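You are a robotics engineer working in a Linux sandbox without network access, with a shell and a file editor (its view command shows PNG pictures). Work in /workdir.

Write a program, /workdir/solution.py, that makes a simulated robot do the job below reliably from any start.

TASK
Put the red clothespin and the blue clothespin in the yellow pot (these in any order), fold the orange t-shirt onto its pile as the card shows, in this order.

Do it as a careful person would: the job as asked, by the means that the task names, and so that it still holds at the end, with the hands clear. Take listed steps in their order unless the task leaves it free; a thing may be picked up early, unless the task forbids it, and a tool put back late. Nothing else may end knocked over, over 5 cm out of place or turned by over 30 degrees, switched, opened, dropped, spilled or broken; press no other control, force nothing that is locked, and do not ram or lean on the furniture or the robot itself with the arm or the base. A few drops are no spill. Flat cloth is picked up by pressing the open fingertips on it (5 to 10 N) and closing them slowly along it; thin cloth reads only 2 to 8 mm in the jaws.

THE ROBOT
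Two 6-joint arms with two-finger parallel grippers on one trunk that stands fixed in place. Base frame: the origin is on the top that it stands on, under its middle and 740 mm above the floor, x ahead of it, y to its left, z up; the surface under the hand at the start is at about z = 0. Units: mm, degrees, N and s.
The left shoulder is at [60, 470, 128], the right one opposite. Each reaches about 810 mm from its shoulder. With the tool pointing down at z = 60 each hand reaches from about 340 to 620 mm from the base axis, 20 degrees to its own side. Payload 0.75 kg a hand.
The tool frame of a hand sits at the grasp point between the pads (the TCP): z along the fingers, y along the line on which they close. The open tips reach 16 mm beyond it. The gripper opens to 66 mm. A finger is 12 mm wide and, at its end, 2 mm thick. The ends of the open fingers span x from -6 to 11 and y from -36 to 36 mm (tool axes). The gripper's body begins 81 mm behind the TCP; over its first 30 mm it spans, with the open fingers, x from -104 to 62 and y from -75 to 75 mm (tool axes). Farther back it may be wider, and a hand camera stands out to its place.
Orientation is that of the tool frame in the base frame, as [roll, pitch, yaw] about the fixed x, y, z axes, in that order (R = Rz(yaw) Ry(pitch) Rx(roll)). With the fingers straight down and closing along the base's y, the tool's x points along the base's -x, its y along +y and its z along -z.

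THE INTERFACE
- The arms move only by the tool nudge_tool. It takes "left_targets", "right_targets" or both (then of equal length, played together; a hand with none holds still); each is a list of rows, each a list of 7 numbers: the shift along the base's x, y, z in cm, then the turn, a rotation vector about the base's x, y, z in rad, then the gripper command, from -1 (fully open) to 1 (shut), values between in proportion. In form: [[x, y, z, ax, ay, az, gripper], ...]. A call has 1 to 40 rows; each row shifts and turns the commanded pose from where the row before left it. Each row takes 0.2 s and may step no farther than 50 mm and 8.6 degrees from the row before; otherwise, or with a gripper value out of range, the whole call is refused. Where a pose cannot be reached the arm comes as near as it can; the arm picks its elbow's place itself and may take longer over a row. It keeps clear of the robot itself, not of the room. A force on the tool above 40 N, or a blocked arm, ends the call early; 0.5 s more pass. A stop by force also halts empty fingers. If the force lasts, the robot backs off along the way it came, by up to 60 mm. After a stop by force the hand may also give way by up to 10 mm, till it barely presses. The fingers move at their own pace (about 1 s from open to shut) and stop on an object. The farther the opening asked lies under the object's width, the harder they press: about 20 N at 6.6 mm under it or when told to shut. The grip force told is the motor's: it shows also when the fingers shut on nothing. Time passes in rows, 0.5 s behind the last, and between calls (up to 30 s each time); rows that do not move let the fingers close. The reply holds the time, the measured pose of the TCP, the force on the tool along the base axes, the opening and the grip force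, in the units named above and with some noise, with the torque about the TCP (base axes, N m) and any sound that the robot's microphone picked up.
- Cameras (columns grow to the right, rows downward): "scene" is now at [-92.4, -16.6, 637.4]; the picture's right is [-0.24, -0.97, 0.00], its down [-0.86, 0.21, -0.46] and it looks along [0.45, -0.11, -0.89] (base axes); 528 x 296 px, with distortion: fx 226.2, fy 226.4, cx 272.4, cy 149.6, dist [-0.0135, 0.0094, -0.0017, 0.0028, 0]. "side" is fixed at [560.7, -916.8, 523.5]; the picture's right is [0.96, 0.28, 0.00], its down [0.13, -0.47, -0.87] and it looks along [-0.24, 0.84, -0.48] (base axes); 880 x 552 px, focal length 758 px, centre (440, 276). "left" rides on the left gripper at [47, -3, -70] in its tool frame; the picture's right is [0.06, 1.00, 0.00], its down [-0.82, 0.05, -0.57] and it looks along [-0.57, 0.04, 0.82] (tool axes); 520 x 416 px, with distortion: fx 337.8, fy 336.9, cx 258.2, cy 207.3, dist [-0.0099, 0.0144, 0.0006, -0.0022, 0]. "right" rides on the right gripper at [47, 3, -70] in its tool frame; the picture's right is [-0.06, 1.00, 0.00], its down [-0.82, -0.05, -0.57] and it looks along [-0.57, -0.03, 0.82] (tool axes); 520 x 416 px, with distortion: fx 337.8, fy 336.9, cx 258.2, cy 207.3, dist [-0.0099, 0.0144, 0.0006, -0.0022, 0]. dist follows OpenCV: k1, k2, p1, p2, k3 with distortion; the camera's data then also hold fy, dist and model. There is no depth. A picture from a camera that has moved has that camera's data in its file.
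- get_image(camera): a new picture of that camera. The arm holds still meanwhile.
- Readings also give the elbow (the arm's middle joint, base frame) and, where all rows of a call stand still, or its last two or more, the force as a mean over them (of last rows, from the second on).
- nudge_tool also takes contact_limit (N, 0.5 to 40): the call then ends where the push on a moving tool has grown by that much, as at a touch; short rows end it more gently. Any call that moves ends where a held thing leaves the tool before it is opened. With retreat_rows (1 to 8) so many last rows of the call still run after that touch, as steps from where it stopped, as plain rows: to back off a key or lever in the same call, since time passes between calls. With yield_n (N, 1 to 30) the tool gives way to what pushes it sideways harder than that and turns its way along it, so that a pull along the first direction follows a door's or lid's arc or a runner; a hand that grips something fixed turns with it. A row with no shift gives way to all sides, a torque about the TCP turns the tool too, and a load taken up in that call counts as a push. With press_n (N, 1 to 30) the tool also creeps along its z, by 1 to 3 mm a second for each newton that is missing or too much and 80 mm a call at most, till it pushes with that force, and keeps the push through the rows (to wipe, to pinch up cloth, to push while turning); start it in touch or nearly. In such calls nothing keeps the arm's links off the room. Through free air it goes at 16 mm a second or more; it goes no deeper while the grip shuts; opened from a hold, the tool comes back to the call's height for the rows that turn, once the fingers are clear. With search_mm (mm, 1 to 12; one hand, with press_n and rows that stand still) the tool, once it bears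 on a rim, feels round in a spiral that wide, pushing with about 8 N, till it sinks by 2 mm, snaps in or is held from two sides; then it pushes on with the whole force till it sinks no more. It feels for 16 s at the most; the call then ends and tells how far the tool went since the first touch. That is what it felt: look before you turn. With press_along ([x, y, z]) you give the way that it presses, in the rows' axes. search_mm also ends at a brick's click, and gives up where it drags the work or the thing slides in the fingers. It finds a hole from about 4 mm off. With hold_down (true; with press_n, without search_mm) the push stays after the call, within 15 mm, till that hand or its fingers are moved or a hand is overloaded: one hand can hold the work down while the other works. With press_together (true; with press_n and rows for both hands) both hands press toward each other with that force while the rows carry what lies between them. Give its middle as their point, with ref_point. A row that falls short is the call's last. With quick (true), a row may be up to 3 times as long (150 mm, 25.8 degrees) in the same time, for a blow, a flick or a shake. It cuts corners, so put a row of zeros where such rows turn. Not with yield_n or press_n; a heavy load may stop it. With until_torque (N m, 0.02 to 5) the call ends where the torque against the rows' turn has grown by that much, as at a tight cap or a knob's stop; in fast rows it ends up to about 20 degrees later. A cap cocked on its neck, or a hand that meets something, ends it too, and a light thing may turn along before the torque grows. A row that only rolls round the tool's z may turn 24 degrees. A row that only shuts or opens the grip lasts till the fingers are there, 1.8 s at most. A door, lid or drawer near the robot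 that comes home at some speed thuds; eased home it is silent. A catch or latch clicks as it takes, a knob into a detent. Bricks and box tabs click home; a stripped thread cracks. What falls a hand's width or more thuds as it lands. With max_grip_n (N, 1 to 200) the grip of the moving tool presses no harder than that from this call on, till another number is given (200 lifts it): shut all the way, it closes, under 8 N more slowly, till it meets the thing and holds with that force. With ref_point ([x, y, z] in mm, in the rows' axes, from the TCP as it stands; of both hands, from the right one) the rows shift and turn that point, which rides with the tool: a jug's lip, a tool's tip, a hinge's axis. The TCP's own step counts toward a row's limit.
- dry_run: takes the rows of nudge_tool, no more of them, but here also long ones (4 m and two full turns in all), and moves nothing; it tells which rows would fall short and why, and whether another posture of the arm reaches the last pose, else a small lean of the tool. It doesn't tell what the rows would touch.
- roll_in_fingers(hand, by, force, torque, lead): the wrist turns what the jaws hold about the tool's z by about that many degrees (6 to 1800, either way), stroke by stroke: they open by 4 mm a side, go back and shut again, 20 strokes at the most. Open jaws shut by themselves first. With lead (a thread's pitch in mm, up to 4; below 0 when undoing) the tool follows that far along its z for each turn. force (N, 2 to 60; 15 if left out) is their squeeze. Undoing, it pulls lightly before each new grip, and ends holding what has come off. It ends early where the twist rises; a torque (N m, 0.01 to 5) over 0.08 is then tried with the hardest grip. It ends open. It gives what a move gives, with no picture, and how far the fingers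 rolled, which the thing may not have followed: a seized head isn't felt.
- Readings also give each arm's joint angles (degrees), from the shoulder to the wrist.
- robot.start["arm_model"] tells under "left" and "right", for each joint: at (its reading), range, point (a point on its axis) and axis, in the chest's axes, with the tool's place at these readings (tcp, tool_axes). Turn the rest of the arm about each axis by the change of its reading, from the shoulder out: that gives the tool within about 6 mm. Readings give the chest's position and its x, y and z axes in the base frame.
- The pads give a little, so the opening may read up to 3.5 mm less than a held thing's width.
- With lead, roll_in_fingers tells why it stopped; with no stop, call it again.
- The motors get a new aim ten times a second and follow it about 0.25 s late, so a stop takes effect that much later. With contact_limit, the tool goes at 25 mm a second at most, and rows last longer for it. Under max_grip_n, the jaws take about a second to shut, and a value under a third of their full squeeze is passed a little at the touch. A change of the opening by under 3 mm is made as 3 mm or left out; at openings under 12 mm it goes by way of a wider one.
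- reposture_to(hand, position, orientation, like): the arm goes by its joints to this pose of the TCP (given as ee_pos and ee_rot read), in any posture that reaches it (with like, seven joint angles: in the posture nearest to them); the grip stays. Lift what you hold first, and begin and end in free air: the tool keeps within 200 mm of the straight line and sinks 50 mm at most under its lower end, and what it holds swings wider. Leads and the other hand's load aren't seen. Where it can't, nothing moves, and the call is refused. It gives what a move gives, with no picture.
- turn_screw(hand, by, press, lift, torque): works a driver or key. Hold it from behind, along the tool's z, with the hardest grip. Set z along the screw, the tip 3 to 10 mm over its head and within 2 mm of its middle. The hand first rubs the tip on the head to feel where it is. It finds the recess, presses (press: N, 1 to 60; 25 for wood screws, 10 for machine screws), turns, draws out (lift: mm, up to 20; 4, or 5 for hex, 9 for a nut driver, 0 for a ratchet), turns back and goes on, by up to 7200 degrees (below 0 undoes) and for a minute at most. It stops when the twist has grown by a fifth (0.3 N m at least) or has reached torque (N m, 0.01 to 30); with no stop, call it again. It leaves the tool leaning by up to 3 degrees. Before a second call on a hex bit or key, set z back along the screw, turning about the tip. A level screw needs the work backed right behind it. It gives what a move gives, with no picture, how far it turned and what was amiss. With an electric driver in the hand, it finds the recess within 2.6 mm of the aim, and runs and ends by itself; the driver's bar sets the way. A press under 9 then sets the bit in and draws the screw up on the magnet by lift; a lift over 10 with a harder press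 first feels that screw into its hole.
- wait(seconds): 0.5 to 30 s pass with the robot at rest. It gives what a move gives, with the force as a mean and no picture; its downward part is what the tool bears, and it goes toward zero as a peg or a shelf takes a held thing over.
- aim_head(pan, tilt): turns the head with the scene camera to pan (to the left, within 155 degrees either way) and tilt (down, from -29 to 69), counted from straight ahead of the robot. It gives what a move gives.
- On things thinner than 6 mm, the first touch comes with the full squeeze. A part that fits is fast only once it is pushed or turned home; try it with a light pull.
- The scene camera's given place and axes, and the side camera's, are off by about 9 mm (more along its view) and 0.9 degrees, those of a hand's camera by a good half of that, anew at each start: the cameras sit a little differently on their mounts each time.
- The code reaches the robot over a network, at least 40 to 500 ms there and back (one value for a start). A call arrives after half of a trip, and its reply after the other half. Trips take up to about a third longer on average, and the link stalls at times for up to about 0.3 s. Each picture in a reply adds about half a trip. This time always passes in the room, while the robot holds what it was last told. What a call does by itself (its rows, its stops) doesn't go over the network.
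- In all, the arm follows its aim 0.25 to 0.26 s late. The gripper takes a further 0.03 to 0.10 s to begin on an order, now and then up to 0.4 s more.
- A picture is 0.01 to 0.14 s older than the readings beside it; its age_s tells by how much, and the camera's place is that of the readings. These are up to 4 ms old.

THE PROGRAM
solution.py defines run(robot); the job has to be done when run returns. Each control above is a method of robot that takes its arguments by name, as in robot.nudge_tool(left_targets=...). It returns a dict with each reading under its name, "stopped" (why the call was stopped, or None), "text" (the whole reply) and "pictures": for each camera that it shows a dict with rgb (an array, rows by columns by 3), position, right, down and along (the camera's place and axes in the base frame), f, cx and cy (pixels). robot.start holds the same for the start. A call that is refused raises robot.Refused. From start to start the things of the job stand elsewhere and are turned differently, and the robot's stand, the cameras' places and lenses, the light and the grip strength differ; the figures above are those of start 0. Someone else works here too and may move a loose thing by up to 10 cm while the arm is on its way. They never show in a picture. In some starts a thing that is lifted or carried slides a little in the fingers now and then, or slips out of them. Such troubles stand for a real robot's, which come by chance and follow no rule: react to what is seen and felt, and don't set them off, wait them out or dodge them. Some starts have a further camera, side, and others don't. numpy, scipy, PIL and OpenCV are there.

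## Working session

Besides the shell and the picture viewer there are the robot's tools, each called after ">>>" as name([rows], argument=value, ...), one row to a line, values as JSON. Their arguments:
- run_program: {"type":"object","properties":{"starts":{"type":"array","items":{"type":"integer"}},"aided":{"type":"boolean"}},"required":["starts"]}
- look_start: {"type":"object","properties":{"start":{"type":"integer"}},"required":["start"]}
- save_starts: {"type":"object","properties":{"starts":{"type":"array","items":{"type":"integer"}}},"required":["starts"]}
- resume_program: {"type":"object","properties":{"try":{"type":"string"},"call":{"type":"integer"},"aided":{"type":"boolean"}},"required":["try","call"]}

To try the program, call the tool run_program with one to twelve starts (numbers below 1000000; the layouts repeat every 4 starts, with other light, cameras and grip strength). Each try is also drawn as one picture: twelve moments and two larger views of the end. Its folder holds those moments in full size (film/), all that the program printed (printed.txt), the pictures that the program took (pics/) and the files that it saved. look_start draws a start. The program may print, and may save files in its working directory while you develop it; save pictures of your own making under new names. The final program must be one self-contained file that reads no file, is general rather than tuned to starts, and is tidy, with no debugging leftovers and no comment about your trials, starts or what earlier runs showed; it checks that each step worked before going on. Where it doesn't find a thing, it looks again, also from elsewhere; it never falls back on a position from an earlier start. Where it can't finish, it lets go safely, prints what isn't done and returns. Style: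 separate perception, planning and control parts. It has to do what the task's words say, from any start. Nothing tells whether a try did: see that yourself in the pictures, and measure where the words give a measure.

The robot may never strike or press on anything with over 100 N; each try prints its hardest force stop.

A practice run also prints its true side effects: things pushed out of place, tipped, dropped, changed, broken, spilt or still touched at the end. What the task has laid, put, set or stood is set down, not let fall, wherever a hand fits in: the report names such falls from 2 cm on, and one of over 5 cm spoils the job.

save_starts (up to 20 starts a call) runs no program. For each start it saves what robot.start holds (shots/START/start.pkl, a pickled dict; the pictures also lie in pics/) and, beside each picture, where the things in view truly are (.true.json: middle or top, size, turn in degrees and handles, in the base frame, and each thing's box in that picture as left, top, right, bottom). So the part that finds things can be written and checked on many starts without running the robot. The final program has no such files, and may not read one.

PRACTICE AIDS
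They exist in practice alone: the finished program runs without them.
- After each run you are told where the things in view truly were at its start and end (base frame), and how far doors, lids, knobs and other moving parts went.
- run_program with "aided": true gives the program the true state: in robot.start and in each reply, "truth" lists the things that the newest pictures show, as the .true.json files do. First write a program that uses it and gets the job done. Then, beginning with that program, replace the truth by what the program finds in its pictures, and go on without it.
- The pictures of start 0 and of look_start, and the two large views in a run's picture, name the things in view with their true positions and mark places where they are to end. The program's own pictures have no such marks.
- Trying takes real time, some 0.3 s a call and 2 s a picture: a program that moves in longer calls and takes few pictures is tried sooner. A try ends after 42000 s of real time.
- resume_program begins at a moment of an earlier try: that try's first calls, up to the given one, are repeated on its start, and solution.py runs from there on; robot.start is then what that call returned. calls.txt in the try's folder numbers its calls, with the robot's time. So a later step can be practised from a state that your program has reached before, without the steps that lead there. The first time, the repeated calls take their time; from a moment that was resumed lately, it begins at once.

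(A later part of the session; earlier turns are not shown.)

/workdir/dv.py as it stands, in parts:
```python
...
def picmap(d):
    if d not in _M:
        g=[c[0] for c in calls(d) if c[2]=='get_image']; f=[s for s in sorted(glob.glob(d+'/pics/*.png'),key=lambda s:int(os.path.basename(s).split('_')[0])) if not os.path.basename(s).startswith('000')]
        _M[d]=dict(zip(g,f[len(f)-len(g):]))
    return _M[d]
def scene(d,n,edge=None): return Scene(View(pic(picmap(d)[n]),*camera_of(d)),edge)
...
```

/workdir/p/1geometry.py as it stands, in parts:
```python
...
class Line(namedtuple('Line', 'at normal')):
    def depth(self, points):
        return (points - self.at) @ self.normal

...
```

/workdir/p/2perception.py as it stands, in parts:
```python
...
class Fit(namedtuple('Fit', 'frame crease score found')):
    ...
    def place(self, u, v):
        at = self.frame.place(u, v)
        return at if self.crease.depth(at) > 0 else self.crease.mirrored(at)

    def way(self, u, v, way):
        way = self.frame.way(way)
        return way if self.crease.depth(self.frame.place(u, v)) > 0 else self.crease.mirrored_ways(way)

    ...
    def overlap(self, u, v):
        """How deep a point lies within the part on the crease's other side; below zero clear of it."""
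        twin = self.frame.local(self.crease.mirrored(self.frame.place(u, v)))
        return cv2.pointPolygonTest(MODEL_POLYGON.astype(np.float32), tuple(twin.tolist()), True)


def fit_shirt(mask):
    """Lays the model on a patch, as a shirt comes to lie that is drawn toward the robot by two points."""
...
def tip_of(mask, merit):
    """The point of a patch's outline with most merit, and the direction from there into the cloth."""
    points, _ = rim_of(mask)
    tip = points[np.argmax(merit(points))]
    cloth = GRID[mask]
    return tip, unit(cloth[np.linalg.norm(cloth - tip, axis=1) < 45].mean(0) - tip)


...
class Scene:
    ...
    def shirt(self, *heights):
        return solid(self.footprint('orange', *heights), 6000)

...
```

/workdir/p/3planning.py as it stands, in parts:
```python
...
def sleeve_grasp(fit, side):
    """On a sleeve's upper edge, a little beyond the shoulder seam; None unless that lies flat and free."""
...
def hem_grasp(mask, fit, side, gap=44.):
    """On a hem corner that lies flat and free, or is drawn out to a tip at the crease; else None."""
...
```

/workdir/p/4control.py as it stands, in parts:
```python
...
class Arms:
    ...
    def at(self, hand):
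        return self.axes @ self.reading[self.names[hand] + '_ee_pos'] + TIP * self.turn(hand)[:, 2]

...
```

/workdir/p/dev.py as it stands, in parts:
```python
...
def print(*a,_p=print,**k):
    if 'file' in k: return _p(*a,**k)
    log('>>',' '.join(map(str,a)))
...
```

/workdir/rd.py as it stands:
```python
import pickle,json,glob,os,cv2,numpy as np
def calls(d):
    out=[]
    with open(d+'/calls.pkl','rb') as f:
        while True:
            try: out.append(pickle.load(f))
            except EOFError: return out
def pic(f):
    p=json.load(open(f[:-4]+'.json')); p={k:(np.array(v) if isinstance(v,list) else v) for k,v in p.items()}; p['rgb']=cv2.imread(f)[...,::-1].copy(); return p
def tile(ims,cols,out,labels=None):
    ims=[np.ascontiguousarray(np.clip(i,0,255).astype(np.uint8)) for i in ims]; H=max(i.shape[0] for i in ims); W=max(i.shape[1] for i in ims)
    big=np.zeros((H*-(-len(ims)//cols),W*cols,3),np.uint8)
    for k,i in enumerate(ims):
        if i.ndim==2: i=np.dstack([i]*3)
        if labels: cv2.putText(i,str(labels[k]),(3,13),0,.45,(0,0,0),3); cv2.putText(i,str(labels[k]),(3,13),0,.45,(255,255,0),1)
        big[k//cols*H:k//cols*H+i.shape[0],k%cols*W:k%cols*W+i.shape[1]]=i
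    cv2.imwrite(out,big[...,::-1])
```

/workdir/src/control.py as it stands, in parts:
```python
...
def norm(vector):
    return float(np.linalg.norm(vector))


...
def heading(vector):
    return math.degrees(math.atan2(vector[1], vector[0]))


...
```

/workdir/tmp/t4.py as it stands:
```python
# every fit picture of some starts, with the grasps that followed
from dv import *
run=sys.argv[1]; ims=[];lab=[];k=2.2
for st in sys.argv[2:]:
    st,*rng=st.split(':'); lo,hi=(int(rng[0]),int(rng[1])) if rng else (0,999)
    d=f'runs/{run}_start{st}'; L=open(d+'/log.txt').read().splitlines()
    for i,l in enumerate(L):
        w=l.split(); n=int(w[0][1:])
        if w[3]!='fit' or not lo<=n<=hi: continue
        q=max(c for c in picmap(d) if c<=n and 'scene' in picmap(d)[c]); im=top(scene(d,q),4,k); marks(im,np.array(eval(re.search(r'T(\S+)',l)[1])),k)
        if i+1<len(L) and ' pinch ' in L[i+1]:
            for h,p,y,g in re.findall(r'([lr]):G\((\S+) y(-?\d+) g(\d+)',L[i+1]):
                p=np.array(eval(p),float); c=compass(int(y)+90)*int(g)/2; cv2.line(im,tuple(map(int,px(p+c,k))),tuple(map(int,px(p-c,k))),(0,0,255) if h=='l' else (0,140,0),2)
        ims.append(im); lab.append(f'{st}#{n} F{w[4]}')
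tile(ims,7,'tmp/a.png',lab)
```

View /workdir/tmp/a.png

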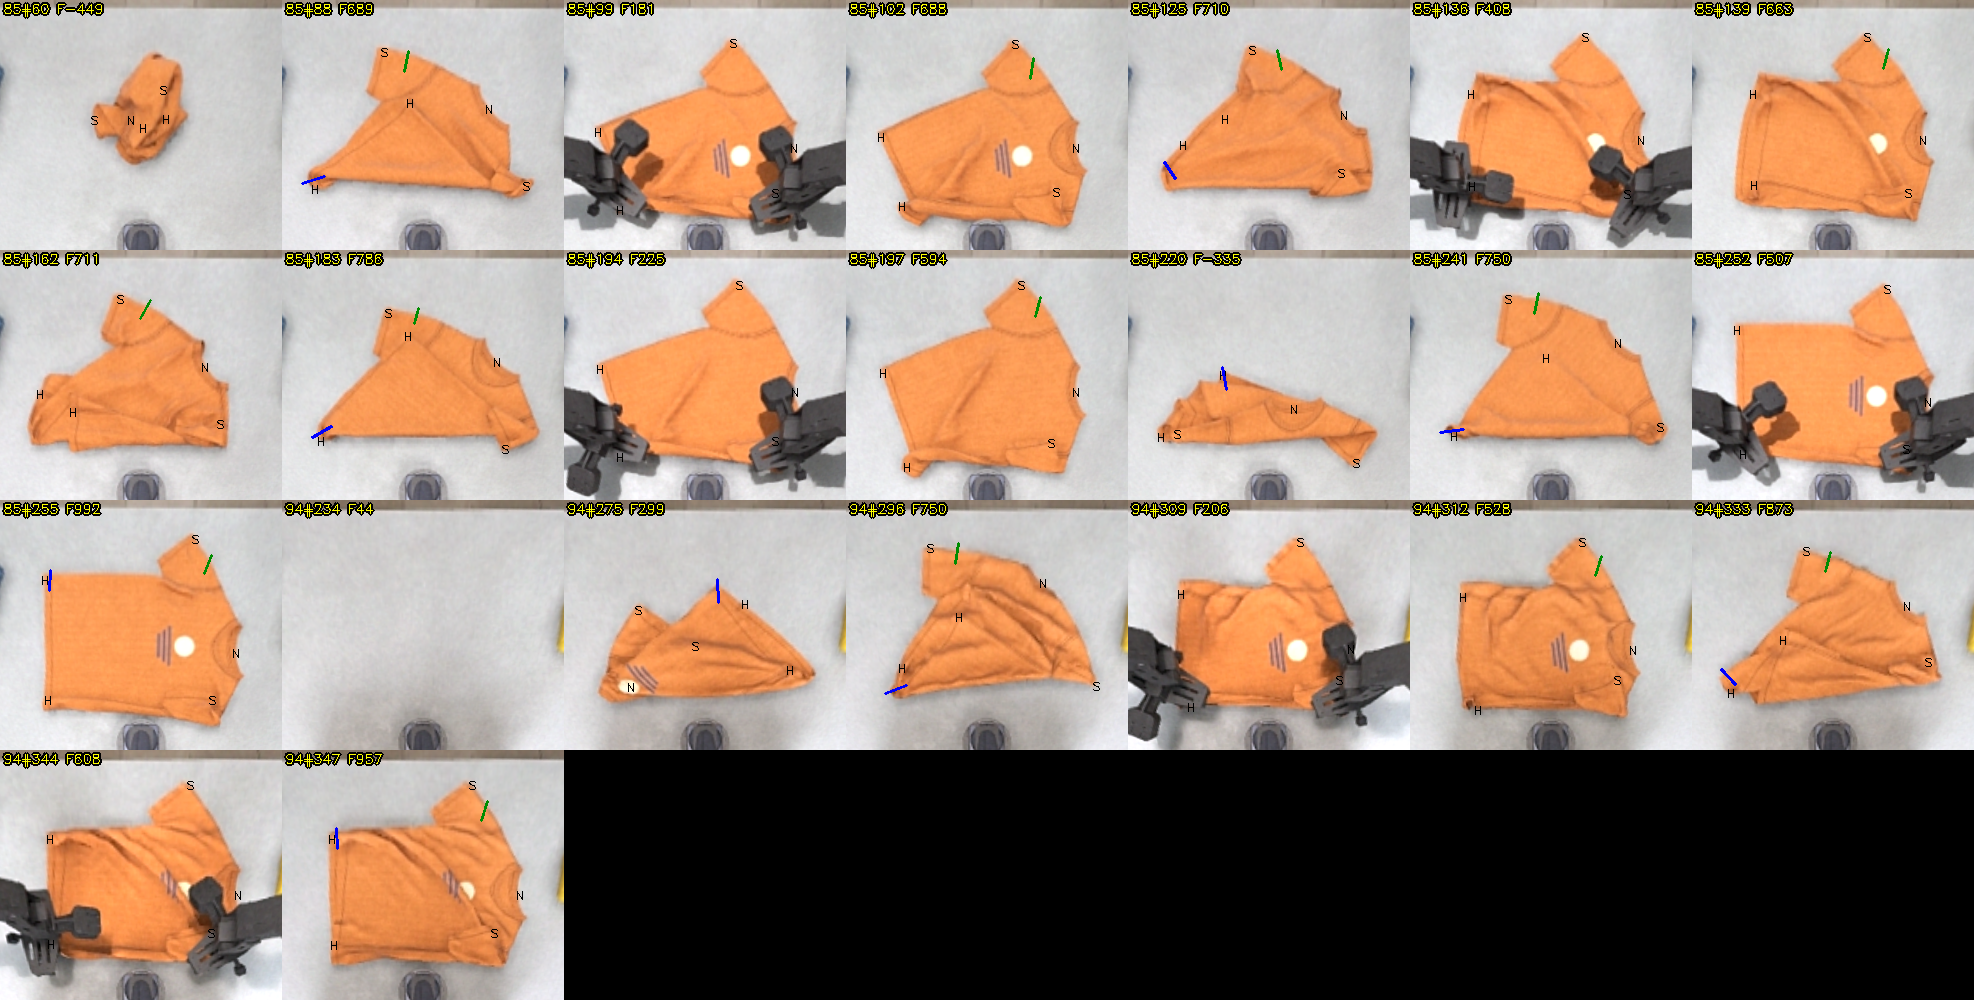

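```bash
cd /workdir; cat > tmp/t5.py <<'E'
from dv import *
for st,n in ((85,102),(85,139),(85,197),(94,312),(90,291),(85,162)):
    d=f'runs/034_start{st}'; q=max(c for c in picmap(d) if c<=n and 'scene' in picmap(d)[c]); s=scene(d,q); m=s.shirt(4); F=fit_shirt(m)
    print(st,n,'F',round(F.score),F.frame.origin.round(),round(heading(F.frame.up)),round(F.frame.scale,3))
    for side in (1,-1):
        c=F.place(156*side,0); out=F.way(156*side,0,(.7*side,-.7))
        tip,inw=tip_of(m,lambda p:p@out-1e3*(np.linalg.norm(p-c,axis=1)>130))
        print('  side',side,'corner',c.round(),'depth',round(F.crease.depth(c)),'tip',tip.round(),'d',round(norm(tip-c)),'overlap',round(F.overlap(143*side,16)),'hem',hem_grasp(m,F,side) and hem_grasp(m,F,side).at.round(),'sl',sleeve_grasp(F,side) and sleeve_grasp(F,side).at.round())
E
./py tmp/t5.py
```

```text
85 102 F 688 [145. 215.] -79 1.008
  side 1 corner [300. 244.] depth 225 tip [253. 235.] d 48 overlap -149 hem None sl [390. -98.]
  side -1 corner [149. 175.] depth 79 tip [255. 230.] d 120 overlap 47 hem None sl None
85 139 F 663 [182. 210.] -82 1.01
  side 1 corner [338. 231.] depth 244 tip [379. 165.] d 78 overlap -175 hem None sl [ 411. -116.]
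  side -1 corner [154. 179.] depth 64 tip [278. 199.] d 126 overlap 36 hem [112. 205.] sl None
85 197 F 594 [193. 219.] -84 1.011
  side 1 corner [350. 236.] depth 257 tip [281. 231.] d 70 overlap -200 hem None sl [ 416. -112.]
  side -1 corner [139. 190.] depth 51 tip [260. 227.] d 126 overlap 31 hem [ 63. 176.] sl None
94 312 F 529 [198. 247.] -88 1.019
  side 1 corner [356. 252.] depth 271 tip [352. 201.] d 51 overlap -209 hem None sl [ 395. -103.]
  side -1 corner [130. 239.] depth 46 tip [252. 205.] d 126 overlap 20 hem [ 96. 186.] sl None
90 291 F 609 [ 76. 200.] -53 0.998
  side 1 corner [201. 293.] depth 100 tip [170. 233.] d 67 overlap -88 hem None sl [431.  28.]
  side -1 corner [277. 131.] depth 163 tip [404. 113.] d 129 overlap 56 hem None sl None
85 162 F 711 [ 81. 212.] -61 1.004
  side 1 corner [218. 287.] depth 105 tip [172. 247.] d 61 overlap -83 hem None sl [410.  -9.]
  side -1 corner [280. 134.] depth 168 tip [396.  77.] d 129 overlap 40 hem None sl None
```

```bash
cd /workdir; ls runs | sed 's/_start.*//' | sort | uniq -c | tr '\n' ' '; for r in 021 022 024 029 030 034; do echo $r $(ls runs/${r}_start*/pics 2>/dev/null | wc -l); done; ./py tmp/t4.py 034 90 84 && echo ok
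```

```text
      1 003       4 004      12 005      12 006       8 007       1 008       1 009       1 010       1 011       1 012       1 013       1 014       1 015       1 016       4 017       1 018       1 019       1 020      12 021      12 022       8 023      12 024       4 025       6 026       6 027      12 028      12 029      12 030       5 031       5 032      12 034 021 0
022 0
024 0
029 0
030 0
034 2519
ok
```

View /workdir/tmp/a.png

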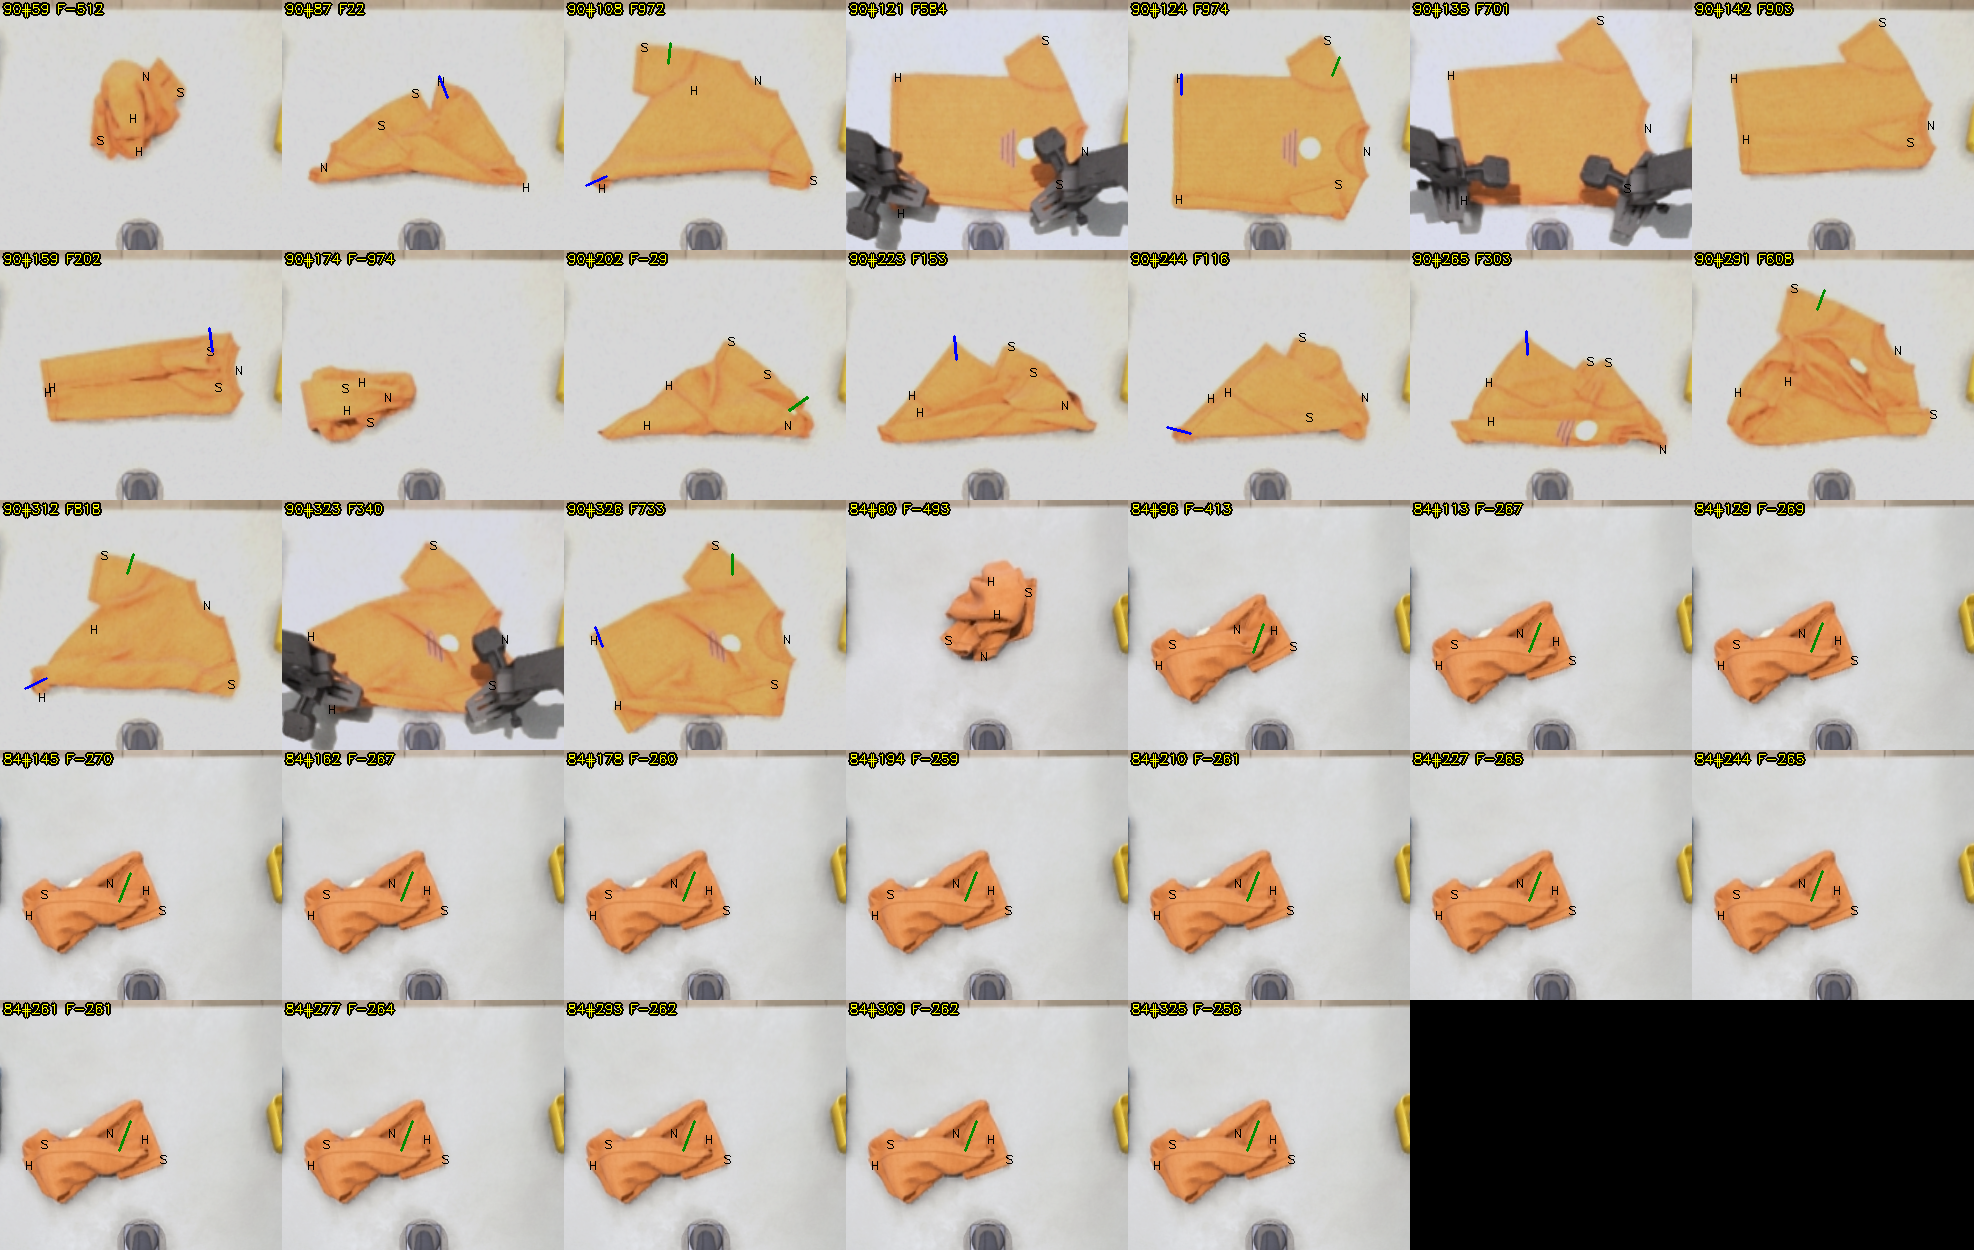

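```bash
cd /workdir; ./py tmp/t3.py; grep -h " draw \| on pile" runs/034_start{86,88,94,87}/log.txt | cut -c1-170; cat onp.py; cat tmp/t2.py
```

```text
86 h( -2 -0.0°) c( -2  +9 -5.8°) e+16 | h( -3 +3.3°) c( -1  -0 -0.2°) e+13 | h( -4 +7.0°) c( +3 -10 +3.7°) e+12 | h( -2 +7.9°) c( +5 -10 +4.6°) e+11 || c( +8 -13 +6.5°) e +9
87 h( -0 -0.9°) c( +0 +14 -6.3°) e+32 | h( -1 -1.7°) c( +1 +12 -3.8°) e+31 | h( -2 -2.5°) c( +5  +8 -1.0°) e+37 | h( -4 -4.8°) c( +5 +10 -1.6°) e+31 || c( +4  +8 -1.1°) e+35
88 h( -1 +1.6°) c( +2  +4 -1.1°) e+21 | h( -0 +1.5°) c( +4  +1 +0.9°) e+23 | h( +0 +1.9°) c( +6  -2 +2.1°) e+25 | h( -1 +1.5°) c( +5  -1 +1.6°) e+24 || c( +8  -4 +3.5°) e+20
89 h( -1 +3.0°) c( -1  +5 -2.5°) e+31 | h( -1 +0.4°) c( +0  -0 +0.2°) e+32 | h( -1 -4.4°) c( +1  +1 -0.3°) e+35 | h( -2 -5.9°) c( -0  +3 -1.0°) e+34 || c( -1  +1 -0.5°) e+34
91 h( -2 +3.3°) c( +5  +1 +1.9°) e+27 | h( -1 +0.4°) c( +8  -5 +4.6°) e+28 | h( -2 +1.7°) c(+10 -11 +6.3°) e+31 | h( -3 +0.8°) c(+10 -10 +5.9°) e+31 || c(+12 -12 +7.2°) e+30
92 h( -1 +1.9°) c( -1  -1 -0.3°) e+25 | h( -1 -0.4°) c( -1  -3 +0.6°) e+25 | h( -0 -0.1°) c( +2  -5 +2.2°) e+26 | h( -2 -0.5°) c( +1  -4 +1.6°) e+26 || c( +2  -7 +2.4°) e+26
93 h( -2 +2.0°) c( -7  +2 -3.9°) e+28 | h( -2 +1.0°) c( -5  -1 -1.4°) e+30 | h( -2 -1.4°) c( -5  -2 -1.1°) e+36 | h( -3 -2.3°) c( -7  -1 -1.8°) e+34 || c( -1  -3 +0.6°) e+34
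94 h( -2 +3.1°) c( +5  -2 +3.4°) e+19 | h( -4 -0.9°) c( +4  -2 +2.2°) e+16 | h( -2 +5.1°) c(+11 -13 +7.0°) e+17 | h( -1 +5.5°) c(+12 -13 +7.2°) e+16 || c(+13 -15 +8.5°) e+15
95 h( -1 +0.7°) c( +9  -3 +5.6°) e+23 | h( -2 +2.5°) c( +7  -9 +5.5°) e+26 | h( -1 +1.2°) c(+10 -11 +6.0°) e+29 | h( -2 -0.6°) c( +8 -10 +5.4°) e+27 || c(+12 -12 +6.9°) e+28
#225 t342 r159 draw left [-12,3,9] goal [337,190,118] at [331,189,109]
#225 t342 r159 draw right [-3,1,14] goal [305,70,118] at [301,69,104]
#228 t344 r161 draw left [-3,1,2] goal [391,175,82] at [374,177,80]
#228 t344 r161 draw right [8,-2,0] goal [358,56,82] at [351,55,83]
#231 t345 r162 draw left [0,0,1] goal [419,168,78] at [400,169,77]
#231 t345 r162 draw right [7,-2,0] goal [387,48,78] at [385,46,78]
#234 t347 r164 draw left [-2,1,0] goal [419,168,68] at [403,170,71]
#234 t347 r164 draw right [3,-1,0] goal [387,48,68] at [390,48,72]
#237 t353 r165 on pile (19 21 12) box([300,131] -11 216x184) box([308,133] -14 206x170) T[[187,73],[220,182],[271,224],[255,140],[202,147]] open 0.27 top 76
#205 t352 r158 draw left [-13,1,11] goal [296,197,118] at [290,200,107]
#205 t352 r158 draw right [-13,1,13] goal [283,74,118] at [280,70,105]
#208 t354 r160 draw left [-2,0,1] goal [358,190,82] at [339,194,81]
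#208 t354 r160 draw right [1,0,1] goal [345,67,82] at [329,67,81]
#211 t356 r162 draw left [-2,0,0] goal [388,187,78] at [367,191,79]
#211 t356 r162 draw right [0,0,0] goal [375,64,78] at [358,65,78]
#214 t358 r164 draw left [-3,0,0] goal [388,187,68] at [369,190,72]
#214 t358 r164 draw right [-1,0,0] goal [375,64,68] at [359,64,69]
#217 t365 r165 on pile (14 10 15) box([271,138] -8 223x184) box([276,137] -6 212x175) T[[176,93],[183,196],[227,212],[209,123],[166,156]] open 0.27 top 77
#202 t316 r146 draw left [-9,2,8] goal [337,193,118] at [330,194,110]
#202 t316 r146 draw right [-15,4,12] goal [304,74,118] at [304,71,106]
#205 t318 r149 draw left [-5,1,0] goal [397,177,82] at [382,177,82]
#205 t318 r149 draw right [10,-3,1] goal [365,57,82] at [348,58,81]
#208 t320 r151 draw left [-3,1,2] goal [426,169,78] at [407,171,76]
#208 t320 r151 draw right [3,-1,1] goal [394,49,78] at [386,51,77]
#211 t322 r153 draw left [-1,0,0] goal [426,169,68] at [408,171,71]
#211 t322 r153 draw right [3,-1,0] goal [394,49,68] at [388,52,72]
#214 t328 r155 on pile (22 24 14) box([299,134] -11 231x185) box([307,137] -15 208x171) T[[224,99],[241,197],[265,228],[241,151],[194,153]] open 0.28 top 77
#216 t319 r153 draw left [-22,3,8] goal [345,193,118] at [341,196,110]
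#216 t319 r153 draw right [-23,3,15] goal [328,70,118] at [323,67,103]
#219 t321 r156 draw left [1,0,0] goal [406,184,82] at [379,188,82]
#219 t321 r156 draw right [-1,0,0] goal [389,61,82] at [360,64,82]
#222 t323 r158 draw left [0,0,1] goal [435,180,78] at [408,181,77]
#222 t323 r158 draw right [-6,1,0] goal [419,57,78] at [388,62,80]
#225 t324 r160 draw left [-1,0,0] goal [435,180,68] at [412,182,70]
#225 t324 r160 draw right [3,0,11] goal [419,57,68] at [386,58,57]
#228 t329 r161 on pile (10 11 8) box([321,140] -6 229x173) box([322,133] -7 213x175) T[[239,119],[243,180],[284,209],[245,124],[216,166]] open 0.26 top 86
# onp.py RUN starts: result on the pile, redrawn in the pile's frame (truth), at the dock and at the end
from dv import *
run=sys.argv[1]; ims=[];lab=[]; k=float(os.environ.get('K',.8))
for d in sorted(glob.glob(f'runs/{run}_start*'),key=lambda s:int(s.split('start')[1])):
    st=d.split('start')[1]
    if sys.argv[2:] and st not in sys.argv[2:]: continue
    on=[int(l.split()[0][1:]) for l in open(d+'/log.txt') if ' on pile ' in l]
    C=calls(d)
    for n in on:
        T={}
        for c in C:
            if c[0]<=n:
                for t in c[4].get('truth') or []: T[t['name']]=t
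        s=scene(d,n); g=T['folded green t-shirt']; o=T['orange t-shirt']; ax=compass(g['yaw']-90); mid=np.array(g['centre'][:2]); B=np.array([ax,turned(ax)])
        a,b=np.mgrid[170:-170:-k,140:-140:-k]; P=mid+a[...,None]*ax+b[...,None]*turned(ax)
        im=np.ascontiguousarray(np.clip(s.view.sample(s.view.rgb,np.insert(P,2,60,-1))/s.white*215,0,255).astype(np.uint8))
        q=lambda p:tuple(map(int,((140-p[1])/k,(170-p[0])/k)))
        cv2.rectangle(im,q((110,89)),q((-110,-89)),(0,0,0),1)
        loc=lambda p:(np.array(p)[...,:2]-mid)@B.T
        for p in loc(o['corners']): cv2.circle(im,q(p),4,(0,0,255),1)
        for p,t in zip(loc(o['own_corners']+[o['neck']]),'HHSSN'): cv2.putText(im,t,q(p+(-4,4)),0,.45,(0,0,0),1)
        print(st,n,'mid',loc(o['centre']).round(),'corners',loc(o['corners']).round().astype(int).tolist(),'top',o['top_z'],'z',o['centre'][2])
        ims.append(im); lab.append(f'{st}#{n}')
tile(ims,int(os.environ.get('COLS',5)),'tmp/a.png',lab)
from dv import *
ims=[];lab=[];k=.8
for d in sorted(glob.glob('runs/034_start*')):
    for l in open(d+'/log.txt'):
        if ' on pile ' not in l: continue
        n=int(l.split()[0][1:]); s=scene(d,n); m=s.shirt_on_pile(); g=re.findall(r'box\(\[(-?\d+),(-?\d+)\] (-?\d+) (\d+)x(\d+)',l)[1]; g=list(map(float,g)); pile=Box(np.array(g[:2]),compass(g[2]),g[3],g[4])
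        b=box_of(m).facing(pile.axis); rim=rim_of(m)[0]; loc=Frame(b.middle,b.axis).local(rim); P=Frame(pile.middle,pile.axis).local(rim)
        print(d[-2:],'out L/R/end/collar',np.round([loc[:,0].max()-b.width/2,-loc[:,0].min()-b.width/2,loc[:,1].max()-b.length/2,-loc[:,1].min()-b.length/2]),'own ext',np.ptp(loc,axis=0).round(),'pile frame',P.max(0).round(),P.min(0).round(),'turn %.1f'%(heading(b.axis)-g[2]),'fill %.2f'%(area(m)/np.prod(cv2.minAreaRect(rim.astype('f4'))[1])))
        a,c=np.mgrid[150:-150:-k,130:-130:-k]; Q=pile.middle+a[...,None]*pile.axis+c[...,None]*turned(pile.axis)
        im=np.ascontiguousarray(np.clip(s.view.sample(s.view.rgb,np.insert(Q,2,58,-1))/s.white*215,0,255).astype(np.uint8))
        q=lambda p:np.round((np.array([130,150])-Frame(pile.middle,pile.axis).local(p))/k).astype('i4')
        cv2.polylines(im,[q(rim)],True,(0,0,255),1); cv2.polylines(im,[q(b.corners())],True,(0,0,0),1); ims.append(im); lab.append(d[-2:])
for st in (86,87,88):
    d=f'runs/034_start{st}'; l=[l for l in open(d+'/log.txt') if ' pile box' in l][1]; n=int(l.split()[0][1:]); s=scene(d,n); pile=s.pile(); m=solid(s.footprint('green',28,38),2000); rim=rim_of(m)[0]; P=Frame(pile.middle,pile.axis).local(rim)
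    print('green',pile.length,pile.width,P.max(0).round(),P.min(0).round(),'fill %.2f'%(area(m)/np.prod(cv2.minAreaRect(rim.astype('f4'))[1])))
    a,c=np.mgrid[150:-150:-k,130:-130:-k]; Q=pile.middle+a[...,None]*pile.axis+c[...,None]*turned(pile.axis)
    im=np.ascontiguousarray(np.clip(s.view.sample(s.view.rgb,np.insert(Q,2,35,-1))/s.white*215,0,255).astype(np.uint8))
    q=lambda p:np.round((np.array([130,150])-Frame(pile.middle,pile.axis).local(p))/k).astype('i4')
    cv2.polylines(im,[q(rim)],True,(0,0,255),1); cv2.polylines(im,[q(pile.corners())],True,(0,0,0),1); ims.append(im); lab.append('pile')
tile(ims,6,'tmp/a.png',lab)
```

```bash
cd /workdir; ./py tmp/t2.py
```

```text
86 out L/R/end/collar [ 2. 12.  3.  8.] own ext [199. 227.] pile frame [ 89. 102.] [-112. -125.] turn 2.6 fill 0.86
87 out L/R/end/collar [2. 3. 4. 8.] own ext [179. 241.] pile frame [ 96. 117.] [ -83. -125.] turn 0.4 fill 0.89
88 out L/R/end/collar [ 5. 15.  4. 10.] own ext [205. 238.] pile frame [ 99. 111.] [-104. -124.] turn -2.3 fill 0.84
89 out L/R/end/collar [5. 8. 4. 7.] own ext [190. 228.] pile frame [ 95. 118.] [ -93. -118.] turn -4.1 fill 0.87
91 out L/R/end/collar [ 2. 13.  7.  9.] own ext [183. 244.] pile frame [ 87. 112.] [-103. -128.] turn 2.6 fill 0.83
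92 out L/R/end/collar [3. 3. 4. 4.] own ext [179. 224.] pile frame [ 86. 116.] [ -97. -115.] turn 4.0 fill 0.90
93 out L/R/end/collar [ 2.  8.  4. 11.] own ext [176. 241.] pile frame [ 84. 117.] [ -92. -125.] turn -0.5 fill 0.88
94 out L/R/end/collar [ 4. 14.  3.  9.] own ext [204. 244.] pile frame [ 91. 111.] [-116. -134.] turn 3.2 fill 0.84
95 out L/R/end/collar [ 3. 11.  4.  7.] own ext [193. 240.] pile frame [ 90. 114.] [-106. -126.] turn 2.0 fill 0.86
green 208.7725051310807 174.75937345258166 [ 90. 107.] [ -90. -111.] fill 0.91
green 211.73709250864772 178.26994055457533 [ 91. 107.] [ -92. -113.] fill 0.91
green 212.06745332784214 177.8827725190509 [ 91. 107.] [ -91. -113.] fill 0.91
```

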